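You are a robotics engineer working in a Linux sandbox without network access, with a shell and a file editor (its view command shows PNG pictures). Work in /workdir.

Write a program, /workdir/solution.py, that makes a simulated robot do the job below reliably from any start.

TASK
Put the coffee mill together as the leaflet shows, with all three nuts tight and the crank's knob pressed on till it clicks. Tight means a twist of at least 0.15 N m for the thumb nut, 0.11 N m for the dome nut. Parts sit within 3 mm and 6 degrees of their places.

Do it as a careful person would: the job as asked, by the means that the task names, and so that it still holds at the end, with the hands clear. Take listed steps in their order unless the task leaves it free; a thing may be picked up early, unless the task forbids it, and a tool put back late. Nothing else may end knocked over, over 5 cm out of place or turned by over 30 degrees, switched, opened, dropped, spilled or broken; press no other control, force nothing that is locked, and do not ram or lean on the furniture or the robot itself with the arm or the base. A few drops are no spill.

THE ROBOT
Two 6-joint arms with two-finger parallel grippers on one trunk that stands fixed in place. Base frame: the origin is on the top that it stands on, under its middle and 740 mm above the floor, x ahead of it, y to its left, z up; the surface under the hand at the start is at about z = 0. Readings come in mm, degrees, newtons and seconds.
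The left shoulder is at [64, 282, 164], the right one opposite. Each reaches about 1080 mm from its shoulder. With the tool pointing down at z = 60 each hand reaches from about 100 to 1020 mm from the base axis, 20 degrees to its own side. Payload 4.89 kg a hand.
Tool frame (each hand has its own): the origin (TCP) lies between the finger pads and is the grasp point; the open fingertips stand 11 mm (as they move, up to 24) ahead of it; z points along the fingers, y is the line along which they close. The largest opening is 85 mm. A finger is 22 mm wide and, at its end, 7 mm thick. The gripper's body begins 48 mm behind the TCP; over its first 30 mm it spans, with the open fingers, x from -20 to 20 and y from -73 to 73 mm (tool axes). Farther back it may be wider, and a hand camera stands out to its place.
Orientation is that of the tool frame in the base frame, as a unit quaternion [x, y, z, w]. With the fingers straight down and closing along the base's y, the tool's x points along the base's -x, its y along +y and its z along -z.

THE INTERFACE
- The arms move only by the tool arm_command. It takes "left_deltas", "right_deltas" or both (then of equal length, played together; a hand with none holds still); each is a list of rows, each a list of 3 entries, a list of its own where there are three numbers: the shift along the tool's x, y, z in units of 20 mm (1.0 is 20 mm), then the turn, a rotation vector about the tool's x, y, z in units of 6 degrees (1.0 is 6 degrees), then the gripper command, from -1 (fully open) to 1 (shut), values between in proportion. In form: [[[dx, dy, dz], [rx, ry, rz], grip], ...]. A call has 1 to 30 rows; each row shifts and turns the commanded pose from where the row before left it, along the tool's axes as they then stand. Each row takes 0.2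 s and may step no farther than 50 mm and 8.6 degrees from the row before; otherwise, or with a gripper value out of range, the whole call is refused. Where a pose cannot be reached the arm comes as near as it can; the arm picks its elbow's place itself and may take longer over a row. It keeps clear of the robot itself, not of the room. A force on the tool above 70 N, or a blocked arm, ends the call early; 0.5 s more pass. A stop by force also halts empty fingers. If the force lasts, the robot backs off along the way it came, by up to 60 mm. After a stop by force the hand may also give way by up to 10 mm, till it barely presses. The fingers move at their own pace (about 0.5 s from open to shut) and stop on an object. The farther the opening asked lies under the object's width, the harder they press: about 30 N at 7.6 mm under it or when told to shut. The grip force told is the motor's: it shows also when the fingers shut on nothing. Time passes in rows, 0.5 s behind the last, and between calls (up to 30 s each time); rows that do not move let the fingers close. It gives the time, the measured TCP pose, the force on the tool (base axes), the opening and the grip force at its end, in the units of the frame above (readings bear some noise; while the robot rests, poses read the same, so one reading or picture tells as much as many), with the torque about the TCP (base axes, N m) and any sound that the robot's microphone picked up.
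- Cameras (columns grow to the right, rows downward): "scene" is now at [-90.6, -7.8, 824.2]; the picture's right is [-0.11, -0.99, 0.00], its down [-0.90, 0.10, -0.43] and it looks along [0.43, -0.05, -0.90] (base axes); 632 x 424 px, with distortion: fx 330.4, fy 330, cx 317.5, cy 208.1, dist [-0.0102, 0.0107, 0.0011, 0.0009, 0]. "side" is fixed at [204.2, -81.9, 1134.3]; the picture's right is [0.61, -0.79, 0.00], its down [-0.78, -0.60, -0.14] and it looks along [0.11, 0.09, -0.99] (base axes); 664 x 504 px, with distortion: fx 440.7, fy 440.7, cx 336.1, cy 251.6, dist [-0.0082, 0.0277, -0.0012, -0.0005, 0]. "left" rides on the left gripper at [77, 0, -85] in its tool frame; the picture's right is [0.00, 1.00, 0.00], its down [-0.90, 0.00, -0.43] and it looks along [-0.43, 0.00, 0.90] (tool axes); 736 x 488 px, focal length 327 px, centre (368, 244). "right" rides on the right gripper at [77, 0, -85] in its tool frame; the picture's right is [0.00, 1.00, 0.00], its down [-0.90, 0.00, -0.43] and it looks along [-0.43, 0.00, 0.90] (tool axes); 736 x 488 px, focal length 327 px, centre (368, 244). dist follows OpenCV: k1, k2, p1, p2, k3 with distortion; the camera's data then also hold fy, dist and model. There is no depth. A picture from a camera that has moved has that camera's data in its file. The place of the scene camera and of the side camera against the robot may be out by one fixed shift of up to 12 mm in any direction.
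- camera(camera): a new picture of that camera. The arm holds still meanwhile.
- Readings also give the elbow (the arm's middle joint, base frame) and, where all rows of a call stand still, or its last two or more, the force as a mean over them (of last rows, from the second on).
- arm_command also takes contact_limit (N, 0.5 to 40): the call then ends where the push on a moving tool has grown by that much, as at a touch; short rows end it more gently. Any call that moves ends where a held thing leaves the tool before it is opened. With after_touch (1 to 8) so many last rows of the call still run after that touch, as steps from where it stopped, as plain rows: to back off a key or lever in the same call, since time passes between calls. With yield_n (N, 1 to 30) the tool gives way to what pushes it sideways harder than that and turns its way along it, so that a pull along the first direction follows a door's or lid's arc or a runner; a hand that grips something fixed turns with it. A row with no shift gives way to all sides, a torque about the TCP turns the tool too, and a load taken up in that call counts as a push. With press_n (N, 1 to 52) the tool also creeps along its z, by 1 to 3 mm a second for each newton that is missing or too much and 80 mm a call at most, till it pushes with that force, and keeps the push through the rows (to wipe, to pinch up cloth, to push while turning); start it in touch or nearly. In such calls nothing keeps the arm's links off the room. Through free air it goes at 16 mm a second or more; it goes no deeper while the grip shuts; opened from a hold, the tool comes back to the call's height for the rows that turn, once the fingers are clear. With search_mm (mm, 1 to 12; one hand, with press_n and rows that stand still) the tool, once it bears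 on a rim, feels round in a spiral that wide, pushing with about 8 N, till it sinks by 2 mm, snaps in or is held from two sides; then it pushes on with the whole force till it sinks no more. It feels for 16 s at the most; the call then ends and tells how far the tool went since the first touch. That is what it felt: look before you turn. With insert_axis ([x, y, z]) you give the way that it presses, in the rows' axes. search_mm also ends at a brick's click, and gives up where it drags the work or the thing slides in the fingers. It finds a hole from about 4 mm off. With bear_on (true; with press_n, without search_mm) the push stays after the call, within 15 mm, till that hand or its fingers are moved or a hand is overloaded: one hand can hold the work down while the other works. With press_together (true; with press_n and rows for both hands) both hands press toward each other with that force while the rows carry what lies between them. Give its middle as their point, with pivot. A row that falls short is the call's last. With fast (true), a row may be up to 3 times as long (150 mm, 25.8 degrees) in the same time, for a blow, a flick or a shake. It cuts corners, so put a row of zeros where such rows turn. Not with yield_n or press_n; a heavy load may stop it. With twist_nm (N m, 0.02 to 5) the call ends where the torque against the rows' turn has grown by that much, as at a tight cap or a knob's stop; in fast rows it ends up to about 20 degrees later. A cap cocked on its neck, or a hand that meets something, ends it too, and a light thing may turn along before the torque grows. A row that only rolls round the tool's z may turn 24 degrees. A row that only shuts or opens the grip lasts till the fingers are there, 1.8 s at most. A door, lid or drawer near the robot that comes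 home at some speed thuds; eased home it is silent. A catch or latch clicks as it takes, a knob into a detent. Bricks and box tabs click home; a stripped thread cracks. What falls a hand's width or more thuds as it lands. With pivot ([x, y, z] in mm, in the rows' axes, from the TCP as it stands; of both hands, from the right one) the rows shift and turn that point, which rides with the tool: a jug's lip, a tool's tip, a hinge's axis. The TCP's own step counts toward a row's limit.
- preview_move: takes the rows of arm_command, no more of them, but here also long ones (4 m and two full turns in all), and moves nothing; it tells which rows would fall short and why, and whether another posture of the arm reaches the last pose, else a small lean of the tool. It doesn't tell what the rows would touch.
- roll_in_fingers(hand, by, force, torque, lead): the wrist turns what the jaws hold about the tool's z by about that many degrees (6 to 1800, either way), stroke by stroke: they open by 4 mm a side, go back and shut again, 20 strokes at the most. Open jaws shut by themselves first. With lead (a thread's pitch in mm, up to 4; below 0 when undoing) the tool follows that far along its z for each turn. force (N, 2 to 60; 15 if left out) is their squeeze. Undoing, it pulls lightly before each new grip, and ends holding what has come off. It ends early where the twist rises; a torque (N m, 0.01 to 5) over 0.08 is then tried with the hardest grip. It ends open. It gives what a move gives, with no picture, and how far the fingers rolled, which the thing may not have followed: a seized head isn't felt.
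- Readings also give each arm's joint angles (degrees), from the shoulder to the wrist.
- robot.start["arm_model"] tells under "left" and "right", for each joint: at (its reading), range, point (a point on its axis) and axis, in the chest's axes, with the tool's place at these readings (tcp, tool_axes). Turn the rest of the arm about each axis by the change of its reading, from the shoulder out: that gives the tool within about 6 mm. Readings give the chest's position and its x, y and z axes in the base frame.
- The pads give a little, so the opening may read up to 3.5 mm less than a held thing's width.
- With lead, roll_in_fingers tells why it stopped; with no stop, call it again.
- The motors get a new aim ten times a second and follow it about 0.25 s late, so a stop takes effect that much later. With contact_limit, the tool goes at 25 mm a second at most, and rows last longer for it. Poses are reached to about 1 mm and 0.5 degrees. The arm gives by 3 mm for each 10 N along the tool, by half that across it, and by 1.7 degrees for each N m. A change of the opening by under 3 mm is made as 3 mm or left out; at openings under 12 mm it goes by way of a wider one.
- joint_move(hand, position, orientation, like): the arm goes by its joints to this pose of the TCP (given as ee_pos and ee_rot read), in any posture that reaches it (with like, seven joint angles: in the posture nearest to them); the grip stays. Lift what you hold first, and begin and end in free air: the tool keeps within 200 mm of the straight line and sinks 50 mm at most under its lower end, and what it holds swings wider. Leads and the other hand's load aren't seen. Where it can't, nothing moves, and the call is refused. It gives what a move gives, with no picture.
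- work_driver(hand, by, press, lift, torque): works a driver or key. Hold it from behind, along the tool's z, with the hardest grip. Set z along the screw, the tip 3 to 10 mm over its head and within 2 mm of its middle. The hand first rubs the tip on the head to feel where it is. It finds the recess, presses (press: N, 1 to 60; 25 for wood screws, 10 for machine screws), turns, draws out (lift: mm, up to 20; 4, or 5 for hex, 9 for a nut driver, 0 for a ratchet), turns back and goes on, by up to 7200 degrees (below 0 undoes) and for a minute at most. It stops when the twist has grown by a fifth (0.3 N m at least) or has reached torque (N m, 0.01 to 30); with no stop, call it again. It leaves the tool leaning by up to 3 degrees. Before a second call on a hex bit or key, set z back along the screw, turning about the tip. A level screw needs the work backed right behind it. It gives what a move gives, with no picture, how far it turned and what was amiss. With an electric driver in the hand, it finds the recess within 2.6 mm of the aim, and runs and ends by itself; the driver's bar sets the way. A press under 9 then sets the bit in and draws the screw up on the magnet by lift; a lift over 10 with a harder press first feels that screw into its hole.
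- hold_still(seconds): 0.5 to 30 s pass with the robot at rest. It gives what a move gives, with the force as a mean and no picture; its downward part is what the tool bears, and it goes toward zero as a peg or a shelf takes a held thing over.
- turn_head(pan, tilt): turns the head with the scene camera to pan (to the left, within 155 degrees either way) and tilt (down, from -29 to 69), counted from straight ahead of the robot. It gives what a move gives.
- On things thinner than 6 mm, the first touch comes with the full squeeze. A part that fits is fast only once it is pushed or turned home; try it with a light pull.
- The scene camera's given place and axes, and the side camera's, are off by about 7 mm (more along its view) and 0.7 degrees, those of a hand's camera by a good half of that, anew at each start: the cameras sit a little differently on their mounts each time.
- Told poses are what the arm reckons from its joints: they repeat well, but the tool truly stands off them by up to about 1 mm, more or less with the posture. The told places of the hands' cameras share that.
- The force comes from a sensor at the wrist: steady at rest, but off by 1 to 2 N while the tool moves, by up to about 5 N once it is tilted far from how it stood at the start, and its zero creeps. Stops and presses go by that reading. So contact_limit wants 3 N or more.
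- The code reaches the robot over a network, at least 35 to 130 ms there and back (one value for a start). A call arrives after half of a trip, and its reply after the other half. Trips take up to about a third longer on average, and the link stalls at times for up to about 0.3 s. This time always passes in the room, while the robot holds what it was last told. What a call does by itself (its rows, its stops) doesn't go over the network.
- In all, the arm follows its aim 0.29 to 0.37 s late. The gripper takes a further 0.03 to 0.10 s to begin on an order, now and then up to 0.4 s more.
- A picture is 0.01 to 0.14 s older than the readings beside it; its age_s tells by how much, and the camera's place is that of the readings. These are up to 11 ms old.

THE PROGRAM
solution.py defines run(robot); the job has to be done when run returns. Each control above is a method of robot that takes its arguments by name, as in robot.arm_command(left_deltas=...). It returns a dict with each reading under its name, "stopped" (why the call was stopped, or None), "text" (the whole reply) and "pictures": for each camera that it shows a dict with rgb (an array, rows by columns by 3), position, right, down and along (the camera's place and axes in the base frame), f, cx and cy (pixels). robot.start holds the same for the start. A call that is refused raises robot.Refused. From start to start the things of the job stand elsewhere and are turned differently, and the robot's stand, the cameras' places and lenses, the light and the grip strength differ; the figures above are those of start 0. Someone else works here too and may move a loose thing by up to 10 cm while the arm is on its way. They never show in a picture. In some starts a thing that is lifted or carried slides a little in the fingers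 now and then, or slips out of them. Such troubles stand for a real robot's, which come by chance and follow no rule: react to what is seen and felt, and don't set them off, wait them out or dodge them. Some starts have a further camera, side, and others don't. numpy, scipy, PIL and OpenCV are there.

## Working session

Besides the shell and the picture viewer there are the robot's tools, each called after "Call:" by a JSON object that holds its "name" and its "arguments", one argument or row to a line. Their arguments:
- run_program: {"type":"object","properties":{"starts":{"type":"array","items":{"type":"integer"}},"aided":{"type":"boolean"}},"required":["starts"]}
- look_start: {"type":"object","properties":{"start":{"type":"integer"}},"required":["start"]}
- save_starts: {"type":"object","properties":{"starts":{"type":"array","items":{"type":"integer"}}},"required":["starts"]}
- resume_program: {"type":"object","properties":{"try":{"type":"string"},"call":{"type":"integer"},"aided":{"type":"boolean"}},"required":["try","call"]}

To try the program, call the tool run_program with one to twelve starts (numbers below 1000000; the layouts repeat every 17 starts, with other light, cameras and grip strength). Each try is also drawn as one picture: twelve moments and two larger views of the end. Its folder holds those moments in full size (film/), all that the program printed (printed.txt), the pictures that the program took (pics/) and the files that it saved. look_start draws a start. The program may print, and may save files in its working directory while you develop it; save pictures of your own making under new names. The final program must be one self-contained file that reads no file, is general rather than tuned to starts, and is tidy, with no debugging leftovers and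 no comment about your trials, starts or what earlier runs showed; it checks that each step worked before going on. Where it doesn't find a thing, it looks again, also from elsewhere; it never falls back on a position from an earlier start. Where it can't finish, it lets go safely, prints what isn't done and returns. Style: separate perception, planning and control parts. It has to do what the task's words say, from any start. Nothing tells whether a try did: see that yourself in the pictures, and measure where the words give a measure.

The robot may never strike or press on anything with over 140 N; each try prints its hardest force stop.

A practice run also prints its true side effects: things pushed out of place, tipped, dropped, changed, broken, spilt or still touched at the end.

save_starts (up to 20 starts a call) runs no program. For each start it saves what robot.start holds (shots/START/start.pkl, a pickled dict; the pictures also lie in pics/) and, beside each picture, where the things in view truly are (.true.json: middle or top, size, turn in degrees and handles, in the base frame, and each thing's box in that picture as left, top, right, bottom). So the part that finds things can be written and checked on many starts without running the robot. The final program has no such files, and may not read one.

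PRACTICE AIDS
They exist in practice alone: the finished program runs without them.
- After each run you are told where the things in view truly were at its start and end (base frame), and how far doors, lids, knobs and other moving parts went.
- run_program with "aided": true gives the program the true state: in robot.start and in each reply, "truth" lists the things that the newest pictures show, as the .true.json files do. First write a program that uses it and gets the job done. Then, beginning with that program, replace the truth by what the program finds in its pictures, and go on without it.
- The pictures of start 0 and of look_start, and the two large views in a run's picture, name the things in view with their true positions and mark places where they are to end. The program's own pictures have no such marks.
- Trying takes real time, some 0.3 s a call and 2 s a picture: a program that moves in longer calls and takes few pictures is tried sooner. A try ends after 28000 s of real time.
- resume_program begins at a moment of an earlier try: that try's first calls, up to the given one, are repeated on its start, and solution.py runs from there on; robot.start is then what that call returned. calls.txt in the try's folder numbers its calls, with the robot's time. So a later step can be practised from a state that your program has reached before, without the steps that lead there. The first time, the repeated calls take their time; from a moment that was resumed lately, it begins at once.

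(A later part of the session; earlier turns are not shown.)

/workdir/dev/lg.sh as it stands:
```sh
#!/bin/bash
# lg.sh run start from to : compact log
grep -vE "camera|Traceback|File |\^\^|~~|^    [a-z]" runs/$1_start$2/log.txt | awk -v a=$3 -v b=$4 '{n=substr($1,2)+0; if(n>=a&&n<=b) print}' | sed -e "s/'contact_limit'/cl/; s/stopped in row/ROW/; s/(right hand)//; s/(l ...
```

```bash
cd /workdir; sed -i 's/-e "s\/.contact_limit.\/cl\//-e "s\/ M ([^)]*)\/\/; s\/ True\/\/; s\/-0.00\/0\/g; s\/0.00\/0\/g; s\/.contact_limit.\/cl\//' dev/lg.sh; dev/lg.sh 012 1 16 112 330 | grep -vE "\] [lr] [0-9]+  pos|CHECK" 
```

```text
[16 42s]     spot case change (-0.67 -0.43 0.69 0 0 -0.09) at (333.2 -71.8 0.1) sup 0.80/1.00
[16 42s] TAKE ring burr right cost 2.2 lean 0 touch 16.5 yaw -31>-120 from (150 50 0) to (405 -225 0) cpu 11
[18 51s]     spot ring burr change (1.14 0.01 -0.26 0 0 0) at (151.1 50.0 -0.3) sup 0.75/1.00
[19 54s] r 10 {cl: 8.0} pos (150.7 50.0 22.5) F (-0.2 0.5 0.0) gap 71.9
[22 61s]     gauge ring burr change (0.31 0.11 7.04 -0.01 0.52 0) at (406.1 -224.5 18.6) sup 0.50/0.92 0.73/0.88
[23 63s] r 5 {cl: 4.0} pos (404.2 -224.4 29.0) F (0.2 0.4 -1.8) gap 52.1 | ROW 5 : touch
[24 64s] TAKE drawer right cost 2.7 lean -20 touch 23.0 yaw -3>173 from (374 89 0) to (196 -54 16) cpu 12
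[27 71s]     spot drawer change (-0.51 -0.02 0.18 0 0 0.16) at (373.5 89.0 0.2) sup 0.86/0.76
[28 74s] r 12 {cl: 8.0} pos (388.4 132.4 37.0) F (-0.1 -0.1 0.3) gap 24.5
[32 84s]     gauge drawer change (-2.29 0.07 4.53 0.05 -2.44 0.14) at (194.5 -54.7 17.3) sup 0.59/0.54 0.89/0.53
[32 84s]     spot case change (0.74 -0.47 0.25 0 0 -0.05) at (333.8 -72.4 0.3) sup 0.70/0.35
[33 86s] r 2 {cl: 5.0} pos (179.7 -96.6 57.5) F (0.3 1.7 -1.2) gap 4.7
[34 89s] r 13 {cl: 7.0} pos (239.7 -104.5 57.1) F (0.8 1.3 -1.2) gap 4.7
[40 95s] r 14 {cl: 8.0} pos (173.6 -51.1 56.0) F (1.0 0.9 -0.4) gap 0.0 | ROW 4 : touch
[42 96s]     spot case False change (0 0 0 0 0 0) at (333.8 -72.4 0.3) sup 0.12/0.20
[42 96s] TAKE burr shaft right cost 0.8 lean 0.0 touch 24.0 yaw 61>68 from (329 -273 0) to (334 -72 62) cpu 14
[45 103s]     spot burr shaft change (0.42 1.18 -0.03 0 0 0) at (329.4 -271.8 -0.0) sup 0.74/1.00
[46 106s] r 14 {cl: 8.0} pos (328.7 -272.0 95.5) F (-0.1 0.1 -0.3) gap 34.1
[49 112s]     gauge burr shaft change (1.12 0.22 -0.02 -0.11 0.10 0) at (332.8 -73.4 96.2) sup 0.65/0.84 0.65/0.83
[49 112s]     spot case change (1.01 0.13 -0.63 0 0 -0.07) at (334.8 -72.2 -0.3) sup 0.79/0.73
[50 114s] r 9 {cl: 4.0} pos (334.8 -71.2 157.5) F (0.0 -0.1 1.1) gap 12.1 | ROW 9 : touch
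[50 114s]     STANDOFF burr shaft 0.1
[54 117s]     spot case change (0.15 0.08 0.04 0 0 -0.02) at (335.0 -72.2 -0.3) sup 0.72/0.95
[54 117s] TAKE ring burr right cost 2.3 lean -21 touch 7.2 yaw 75>83 from (405 -225 0) to (335 -72 79) cpu 15
[56 122s]     spot ring burr change (-0.27 1.08 -0.26 0 0 0) at (405.1 -223.6 -0.3) sup 0.80/1.00
[57 124s] r 10 {cl: 8.0} pos (407.8 -213.4 29.9) F (0.2 0.9 -0.8) gap 71.9
[60 130s]     gauge ring burr change (0.28 -0.06 0.23 0 -0.02 0) at (335.3 -72.7 191.5) sup 0.79/0.96 0.82/0.95
[60 130s]     spot case change (0.23 -0.37 -0.34 0 0 -0.18) at (335.2 -72.5 -0.6) sup 0.62/0.46
[61 135s] r 19 {cl: 4.0} pos (336.4 -60.7 128.5) F (-0.1 0.8 -2.3) gap 53.9
[62 135s]     gauge ring burr change (0.23 -0.04 0.12 -0.05 0.12 0) at (335.2 -71.8 98.8) sup 0.64/0.96 0.65/0.95
[62 135s]     spot case change (-0.71 0.19 0.27 0 0 0.37) at (334.5 -72.3 -0.3) sup 0.74/0.71
[63 137s] r 6 {cl: 4.0} pos (335.6 -61.7 109.8) F (0.5 1.1 -2.2) gap 53.9 | ROW 6 : touch
[63 137s]     STANDOFF ring burr 0.4
[67 140s]     spot case change (0.25 -0.39 0.03 0 0 -0.15) at (334.7 -72.7 -0.3) sup 0.72/0.90
[67 140s] TAKE hopper right cost 1.0 lean 0.0 touch 15.0 yaw 17>83 from (524 -351 0) to (335 -73 86) cpu 16
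[70 145s]     spot hopper change (1.02 -0.06 0.37 0 0 0) at (525.0 -351.1 0.4) sup 0.84/0.92
[71 148s] r 9 {cl: 8.0} pos (511.2 -305.3 47.9) F (0.8 1.5 0.1) gap 22.3
[74 154s]     gauge hopper change (-1.15 0.68 1.53 -0.06 -1.45 0) at (334.8 -71.7 191.4) sup 0.60/0.71 0.70/0.71
[74 154s]     spot case change (0.84 0.82 -0.49 0 0 -0.06) at (335.6 -71.9 -0.8) sup 0.67/0.82
[75 158s] r 17 {cl: 4.0} pos (288.3 -65.6 160.4) F (0.7 0.8 -0.9) gap 4.7
[76 158s]     gauge hopper change (0.19 0.07 -0.03 0.01 0.22 0) at (335.5 -71.8 111.8) sup 0.65/0.71 0.67/0.72
[76 158s]     spot case change (-0.54 -0.29 0.70 0 0 0.10) at (335.0 -72.2 -0.1) sup 0.57/0.59
[77 161s] r 8 {cl: 4.0} pos (287.7 -65.4 138.3) F (0.5 1.4 0.0) gap 4.7 | ROW 8 : touch
[77 161s]     STANDOFF hopper 2.4
[81 163s]     spot case change (0.31 -0.20 1.12 0 0 -0.23) at (335.3 -72.4 1.0) sup 0.71/0.69
[81 163s] TAKE bridge right cost 1.4 lean 0.0 touch 7.5 yaw 95>82 from (252 116 0) to (335 -72 131) cpu 18
[84 168s]     spot bridge change (-0.02 0.41 -0.19 0 0 -0.31) at (252.0 116.4 -0.2) sup 0.84/1.00
[85 171s] r 10 {cl: 8.0} pos (252.3 116.2 24.5) F (0.2 0.2 0.2) gap 41.9
[88 176s]     gauge bridge change (0.58 0.03 0.21 0.03 0.34 0.18) at (335.7 -72.9 191.4) sup 0.87/0.89 0.87/0.89
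[88 176s]     spot case change (-0.11 0.05 -0.64 0 0 0.42) at (335.2 -72.4 0.4) sup 0.79/0.48
[89 179s] r 8 {cl: 4.0} pos (335.1 -72.4 179.0) F (0.2 0.7 -1.0) gap 23.9
[90 179s]     gauge bridge change (-0.08 0 0.04 0.02 0.05 0) at (335.6 -72.4 154.6) sup 0.77/0.89 0.77/0.89
[90 179s]     spot case change (-0.03 0.17 -0.48 0 0 -0.17) at (335.2 -72.2 -0.1) sup 0.76/0.44
[91 181s] r 7 {cl: 4.0} pos (334.9 -71.9 154.6) F (0.5 1.0 0.1) gap 23.9 | ROW 7 : touch
[91 181s]     STANDOFF bridge -0.2
[95 184s]     spot case change (-0.13 -0.21 0.46 0 0 0.43) at (335.1 -72.4 0.4) sup 0.75/0.94
[95 184s] TAKE thumb nut right cost 1.2 lean 0.0 touch 11.0 yaw 86>23 from (439 193 0) to (328 -127 139) cpu 19
[97 188s]     spot thumb nut change (0.04 0.69 -0.06 0 0 0) at (439.0 193.7 -0.1) sup 0.85/1.00
[98 191s] r 10 {cl: 8.0} pos (438.6 193.5 26.4) F (0.5 0.2 -0.2) gap 41.5
[101 197s]     gauge thumb nut change (0.70 0.06 0.06 0 0.01 0) at (327.7 -127.6 161.9) sup 0.77/0.75 0.81/0.79
[101 197s]     spot case change (0.10 0.16 0.42 0 0 -0.50) at (335.2 -72.2 0.8) sup 0.73/0.64
[102 199s] r 7 {cl: 4.0} pos (328.0 -126.8 171.1) F (-0.6 0.3 0.7) gap 23.9 | ROW 6 : touch
[102 199s]     STANDOFF thumb nut 4.8
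[104 263s] roll r 0 {'by': 1800, 'force': 15, 'torque': 0.22, 'lead': 1.0} pos (326.4 -128.0 168.2) F (0.4 0.3 0.2) gap 36.3 | fingers rolled: 1050.0 / strokes: 7
[104 263s]     STANDOFF thumb nut 1.9
[106 324s] roll r 0 {'by': 1800, 'force': 15, 'torque': 0.22, 'lead': 1.0} pos (325.9 -127.8 164.9) F (0.3 0.6 -0.4) gap 35.6 | fingers rolled: 900.0 / strokes: 6
[106 324s]     STANDOFF thumb nut -1.4
[108 358s] roll r 0 {'by': 1800, 'force': 15, 'torque': 0.22, 'lead': 1.0} pos (325.7 -128.0 163.5) F (0.5 0.2 -0.2) gap 36.0 | fingers rolled: 206.0 / strokes: 4 / stopped: the twist at the wrist rose to the torque asked for
[108 358s]     STANDOFF thumb nut -2.8
[111 359s]     spot case change (-1.09 -0.88 -0.32 0 0 -0.82) at (334.1 -73.1 0.5) sup 0.63/0.99
[111 359s] TAKE thumb nut right cost 1.8 lean 0.0 touch 11.0 yaw 138>82 from (304 254 0) to (342 -19 139) cpu 21
```

```bash
cd /workdir; F='\] [lr] [0-9]+  pos|CHECK'; dev/lg.sh 012 1 112 300 300 | grep -vE "$F" | sed "s/{'by.*1.0}//; s/'insert_axis'[^)]*)',//"; echo;  dev/lg.sh 012 5 95 300 300 | grep -E "STANDOFF|roll|press|touch|Fail|gauge|TAKE"| sed "s/{'by.*1.0}//; s/'insert_axis'[^)]*)',//" | cut -c1-230
```

```text
[113 366s]     spot thumb nut change (-0.07 0.45 -0.01 0 0 0) at (303.9 254.4 -0.0) sup 0.81/1.00
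[114 368s] r 10 {cl: 8.0} pos (303.6 254.8 26.7) F (0.3 0.3 0.0) gap 41.9
[117 374s]     gauge thumb nut change (-4.70 0.04 5.05 0.14 -0.22 0) at (343.2 -13.9 157.6) sup 0.63/0.67 0.79/0.67
[117 374s]     spot case change (-0.03 -0.03 0.66 0 0 0.46) at (334.1 -73.1 1.1) sup 0.77/0.65
[118 377s] r 8 {cl: 4.0} pos (340.8 -22.4 174.1) F (0.4 0.6 0.5) gap 22.3 | ROW 8 : touch
[118 377s]     STANDOFF thumb nut 2.4
[120 397s] roll r 0  pos (340.7 -22.1 172.1) F (0.0 0.4 -0.5) gap 0.0 | fingers rolled: 190.0 / strokes: 2 / stopped: the grip shut on nothing
[120 397s]     STANDOFF thumb nut 0.4
[122 400s] roll r 0  pos (340.7 -22.1 172.1) F (-0.1 0.3 -0.4) gap 0.0 | fingers rolled: 0.0 / strokes: 0 / stopped: the jaws are shut, and hold nothing
[122 400s]     STANDOFF thumb nut 0.4
[124 402s] roll r 0  pos (340.7 -22.1 172.1) F (0.0 0.2 -0.5) gap 0.0 | fingers rolled: 0.0 / strokes: 0 / stopped: the jaws are shut, and hold nothing
[124 402s]     STANDOFF thumb nut 0.4
[127 403s]     spot case change (-0.10 0.05 -0.68 0 0 -0.23) at (334.0 -73.1 0.4) sup 0.70/0.97
[127 403s] TAKE bush left cost 2.1 lean 0.0 touch 7.5 yaw -141>-158 from (451 -12 0) to (334 -73 139) cpu 23
[130 415s]     spot bush change (1.27 0.13 -0.02 0 0 0) at (452.3 -11.9 -0.0) sup 0.75/1.00
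[131 418s] l 10 {cl: 8.0} pos (450.4 -12.6 26.0) F (0.5 0.5 -0.5) gap 41.9
[134 423s]     gauge bush change (-2.30 0.05 0.06 0 0.01 0) at (334.5 -73.8 189.4) sup 0.60/0.75 0.62/0.75
[134 423s]     spot case change (0.83 0.15 -0.54 0 0 0.25) at (334.8 -72.9 -0.1) sup 0.62/0.98
[135 426s] l 12 {cl: 4.0} pos (333.6 -73.9 165.1) F (-0.7 1.4 0.7) gap 23.2 | ROW 12 : touch
[135 426s]     STANDOFF bush 0.0
[139 429s]     spot case change (-0.15 0.01 -0.25 0 0 -0.11) at (334.6 -72.9 -0.3) sup 0.67/0.97
[139 429s] TAKE setting wheel right cost 7.1 lean -12 touch 4.3 yaw 49>60 from (208 -305 0) to (330 -225 0) cpu 25
[142 441s]     spot setting wheel change (-0.09 -0.17 -0.03 0 0 0) at (207.9 -305.2 -0.0) sup 0.78/1.00
[143 444s] r 10 {cl: 8.0} pos (211.0 -301.8 25.2) F (-0.1 0.6 0.1) gap 59.5
[146 449s]     gauge setting wheel change (0.21 0.07 0.04 -0.02 0.03 0) at (330.3 -226.9 25.0) sup 0.50/0.88 0.46/0.88
[147 451s] r 6 {cl: 4.0} pos (332.8 -220.8 24.9) F (0.1 0.9 0.7) gap 40.0 | ROW 6 : touch
[148 452s] TAKE setting wheel right cost 1.4 lean 0.0 touch 6.5 yaw 60>67 from (330 -225 0) to (335 -73 148) cpu 26
[150 455s]     spot setting wheel change (0.45 0.12 -0.01 0 0 0) at (330.8 -225.2 -0.0) sup 0.76/1.00
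[151 458s] r 10 {cl: 8.0} pos (330.5 -224.3 24.1) F (0.0 0.2 -0.2) gap 58.9
[154 464s]     gauge setting wheel change (0 0.16 0.03 0.01 0.06 0) at (333.9 -73.7 191.6) sup 0.38/0.80 0.43/0.94
[154 464s]     spot case change (-0.71 -0.17 0.54 0 0 -0.39) at (333.9 -73.1 0.2) sup 0.76/0.98
[155 467s] r 11 {cl: 4.0} pos (334.5 -72.3 172.3) F (-0.4 0.4 1.1) gap 40.0 | ROW 11 : touch
[155 467s]     STANDOFF setting wheel -0.1
[159 470s]     spot case change (-0.15 0.01 0.19 0 0 0.20) at (333.8 -73.1 0.4) sup 0.69/1.00
[159 470s] TAKE crank left cost 4.8 lean 0 touch 7.0 yaw -52>30 from (99 211 0) to (296 80 0) cpu 33
[162 485s]     spot crank change (0.43 1.04 -0.16 0 0 0.26) at (99.9 211.7 -0.2) sup 0.81/1.00
[163 488s] l 11 {cl: 8.0} pos (135.4 164.5 25.6) F (0.6 0.7 1.0) gap 32.9
[166 494s]     gauge crank change (-0.48 0.01 0.46 -0.06 -0.30 -0.05) at (294.5 80.9 23.7) sup 0.79/0.75 0.79/0.77
[167 496s] l 6 {cl: 4.0} pos (347.0 110.0 25.8) F (-0.5 0.8 -0.4) gap 13.9 | ROW 6 : touch
[168 497s] TAKE crank left cost 1.3 lean 0.0 touch 7.0 yaw 30>-8 from (296 80 0) to (334 -73 156) cpu 34
[170 500s]     spot crank change (0.34 0.37 0.04 0 0 0.09) at (296.0 80.6 0.0) sup 0.81/1.00
[171 502s] l 10 {cl: 8.0} pos (319.7 94.6 25.9) F (0.0 0.2 -0.9) gap 32.9
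[174 507s]     gauge crank change (0.20 -0.15 0.40 0.04 3.74 -0.12) at (333.3 -72.3 190.7) sup 0.59/0.77 0.76/0.88
[174 507s]     spot case change (0.22 -0.03 -0.99 0 0 0.37) at (334.0 -73.1 -0.6) sup 0.60/0.99
[175 510s] l 9 {cl: 4.0} pos (359.9 -76.9 193.3) F (1.0 1.2 -1.2) gap 13.9 | ROW 7 : touch
[175 510s]     STANDOFF crank 9.8
[177 521s] l 2 {'press_n': 10,  'search_mm': 3} pos (361.1 -78.4 182.5) F (-0.1 0.9 0.6) gap 13.9 | the left tool went since the first touch: [1.2, -1.3, -10.3] / ROW 2 : it sank and bears again, or is held from two sides; the commanded pose is now the measured one
[177 521s]     STANDOFF crank -0.6
[181 524s]     spot case change (0.91 -1.49 0.34 0 0 -0.86) at (334.9 -74.6 -0.3) sup 0.59/0.97
[181 524s] TAKE dome nut right cost 2.5 lean 0.0 touch 8.0 yaw 2>-24 from (219 -198 0) to (335 -75 168) cpu 35
[184 534s]     spot dome nut change (1.61 -2.48 0.01 0 0 0) at (220.6 -200.5 0.0) sup 0.60/1.00
[185 536s] r 9 {cl: 8.0} pos (220.3 -200.3 24.9) F (-0.4 0.1 -0.1) gap 44.0
[188 542s]     gauge dome nut change (1.81 0.07 -0.01 0 0 0) at (332.9 -73.8 190.9) sup 0.57/0.73 0.49/0.94
[188 542s]     spot case change (-0.32 -0.45 -0.01 0 0 0.22) at (334.6 -75.1 -0.3) sup 0.53/1.00
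[189 544s] r 7 {cl: 4.0} pos (336.3 -74.9 200.7) F (0.3 0.3 0.7) gap 26.0 | ROW 6 : touch
[189 544s]     STANDOFF dome nut 8.1
[191 609s] roll r 0  pos (334.4 -74.3 196.9) F (-0.2 0.3 -0.5) gap 38.8 | fingers rolled: 990.0 / strokes: 7
[191 609s]     STANDOFF dome nut 4.3
[193 672s] roll r 0  pos (334.8 -74.6 194.7) F (0.7 0.2 -0.4) gap 38.8 | fingers rolled: 900.0 / strokes: 6
[193 672s]     STANDOFF dome nut 2.1
[195 735s] roll r 0  pos (334.8 -74.4 192.7) F (-0.4 0.1 -0.1) gap 38.8 | fingers rolled: 900.0 / strokes: 6
[195 735s]     STANDOFF dome nut 0.1
[198 736s]     spot case change (0.10 0.59 0.56 0 0 0.12) at (334.7 -74.5 0.3) sup 0.55/1.00
[198 736s] TAKE knob right cost 3.9 lean 24 touch 15.0 yaw -60>120 from (312 -336 11) to (330 -225 0) cpu 39

[98 207s]     gauge bridge change (0.41 -0.18 1.40 0.36 0.84 -0.26) at (337.8 4.7 188.6) sup 0.61/0.90 0.75/0.89
[99 210s] r 8 {cl: 4.0} pos (337.6 4.7 183.5) F (0.0 -1.0 1.8) gap 24.0 | ROW 8 : touch
[99 210s]     STANDOFF bridge 28.6
[101 214s] r 2 {'press_n': 10,  'search_mm': 3} pos (337.7 4.3 155.7) F (-0.3 -0.6 1.3) gap 24.0 | the right tool went since the first touch: [-0.2, -0.6, -27.9] / ROW 2 : it sank and bears again, or is held from two sides; the co
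[101 214s]     STANDOFF bridge 0.8
[105 217s] TAKE thumb nut right cost 1.0 lean 0.0 touch 11.0 yaw -18>-30 from (472 49 0) to (392 18 137) cpu 21
[111 229s]     gauge thumb nut change (-3.98 -0.06 4.89 -0.10 -2.48 0) at (395.2 15.6 153.8) sup 0.64/0.85 0.78/0.84
[112 232s] r 7 {cl: 4.0} pos (389.6 20.2 174.0) F (-0.4 -0.1 2.3) gap 24.0 | ROW 6 : touch
[112 232s]     STANDOFF thumb nut 4.8
[114 251s] roll r 0  pos (386.6 19.9 172.7) F (0.1 -0.5 0.8) gap 14.3 | fingers rolled: 60.0 / strokes: 1 / stopped: the grip shut on nothing
[114 251s]     STANDOFF thumb nut 3.7
[116 272s] roll r 0  pos (390.1 21.7 170.7) F (0.0 -0.5 1.1) gap 0.0 | heard: thud / fingers rolled: 200.0 / strokes: 2 / stopped: the grip shut on nothing
[116 272s]     STANDOFF thumb nut 1.7
[118 274s] roll r 0  pos (390.1 21.7 170.7) F (0.3 -0.5 0.9) gap 0.0 | fingers rolled: 0.0 / strokes: 0 / stopped: the jaws are shut, and hold nothing
[118 274s]     STANDOFF thumb nut 1.7
[121 275s] TAKE thumb nut right cost 1.5 lean 0.0 touch 11.0 yaw 29>9 from (223 10 0) to (289 -9 138) cpu 23
[127 288s]     gauge thumb nut change (0.33 -0.02 0.07 0.02 0.07 0) at (289.0 -9.6 160.9) sup 0.75/0.67 0.80/0.67
[128 290s] r 7 {cl: 4.0} pos (289.0 -9.7 171.6) F (0.3 -0.3 1.9) gap 22.4 | ROW 6 : touch
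[128 290s]     STANDOFF thumb nut 7.5
[130 351s] roll r 0  pos (289.4 -10.0 167.5) F (0.0 -0.8 0.4) gap 34.3 | fingers rolled: 1020.0 / strokes: 7
[130 351s]     STANDOFF thumb nut 3.3
[132 412s] roll r 0  pos (289.5 -10.6 163.1) F (0.4 -1.2 1.1) gap 34.1 | fingers rolled: 900.0 / strokes: 6
[132 412s]     STANDOFF thumb nut -1.0
[134 446s] roll r 0  pos (289.3 -10.8 162.4) F (0.4 -0.7 0.9) gap 34.3 | fingers rolled: 240.0 / strokes: 4 / stopped: the twist at the wrist rose to the torque asked for
[134 446s]     STANDOFF thumb nut -1.7
[137 448s] TAKE bush right cost 1.9 lean 0.0 touch 7.5 yaw -78>-106 from (374 123 0) to (343 3 137) cpu 25
[143 462s]     gauge bush change (-3.05 -0.10 4.75 -0.03 -1.19 0) at (341.9 -0.1 183.6) sup 0.54/0.79 0.63/0.83
[144 466s] r 12 {cl: 4.0} pos (343.0 4.2 164.8) F (0.3 -1.0 2.1) gap 24.0 | ROW 12 : touch
[144 466s]     STANDOFF bush -2.4
[148 469s] TAKE setting wheel right cost 1.6 lean 0.0 touch 6.5 yaw -106>-106 from (198 -75 0) to (342 2 146) cpu 26
[154 481s]     gauge setting wheel change (0.97 0.07 0.07 0 0.05 0) at (342.1 3.4 188.1) sup 0.43/0.80 0.48/0.89
[155 485s] r 11 {cl: 4.0} pos (343.2 2.2 171.8) F (0.5 0.0 2.9) gap 40.0 | ROW 11 : touch
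[155 485s]     STANDOFF setting wheel 2.3
[159 488s] TAKE crank right cost 1.9 lean 0.0 touch 7.0 yaw -106>-76 from (310 193 0) to (343 2 154) cpu 28
[165 500s]     gauge crank change (0.03 0.10 1.96 -0.53 0.60 -0.17) at (342.0 2.5 186.0) sup 0.59/0.83 0.70/0.81
[166 503s] r 9 {cl: 4.0} pos (336.6 28.4 192.6) F (0.2 -0.5 0.4) gap 14.1 | ROW 7 : touch
[166 503s]     STANDOFF crank 12.0
[168 520s] r 2 {'press_n': 10,  'search_mm': 3} pos (333.3 31.4 188.3) F (-4.6 -4.8 7.0) gap 14.1 | the right tool went since the first touch: [-3.4, 2.5, -4.0]
[168 520s]     STANDOFF crank 8.0
[172 524s] TAKE dome nut right cost 1.7 lean 0.0 touch 8.0 yaw -124>-109 from (224 -160 0) to (340 2 165) cpu 29
```

```bash
cd /workdir && ls && wc -l src/*.py dev/*.py && cat build.sh
```

```text
build.sh
dev
pics
runs
shots
solution.py
src
start0
tools_mont.py
v
   102 src/00_head.py
   160 src/10_solids.py
    49 src/15_gripper.py
   169 src/20_parts.py
   241 src/30_vision.py
   324 src/40_planning.py
    73 src/50_arm.py
   191 src/60_hands.py
   189 src/70_job.py
    12 dev/common.py
    51 dev/ctl0.py
    30 dev/ev.py
    21 dev/exp1.py
    23 dev/exp2.py
    31 dev/exp3.py
    37 dev/exp4.py
    48 dev/fake.py
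    31 dev/fit_caps.py
    13 dev/fit_caps2.py
    69 dev/hooks.py
    46 dev/kin0.py
    20 dev/layouts.py
    12 dev/m_case.py
    42 dev/m_f.py
    37 dev/m_parts.py
     8 dev/m_rise.py
    28 dev/m_shaft.py
    91 dev/meas.py
     7 dev/sub.py
    10 dev/test_kin.py
  2165 total
#!/bin/bash
# usage: build.sh [dev files...]
cd /workdir; cat src/[0-9]*.py "$@" > solution.py; python3 -c "import ast;ast.parse(open('solution.py').read())" && wc -l solution.py
```

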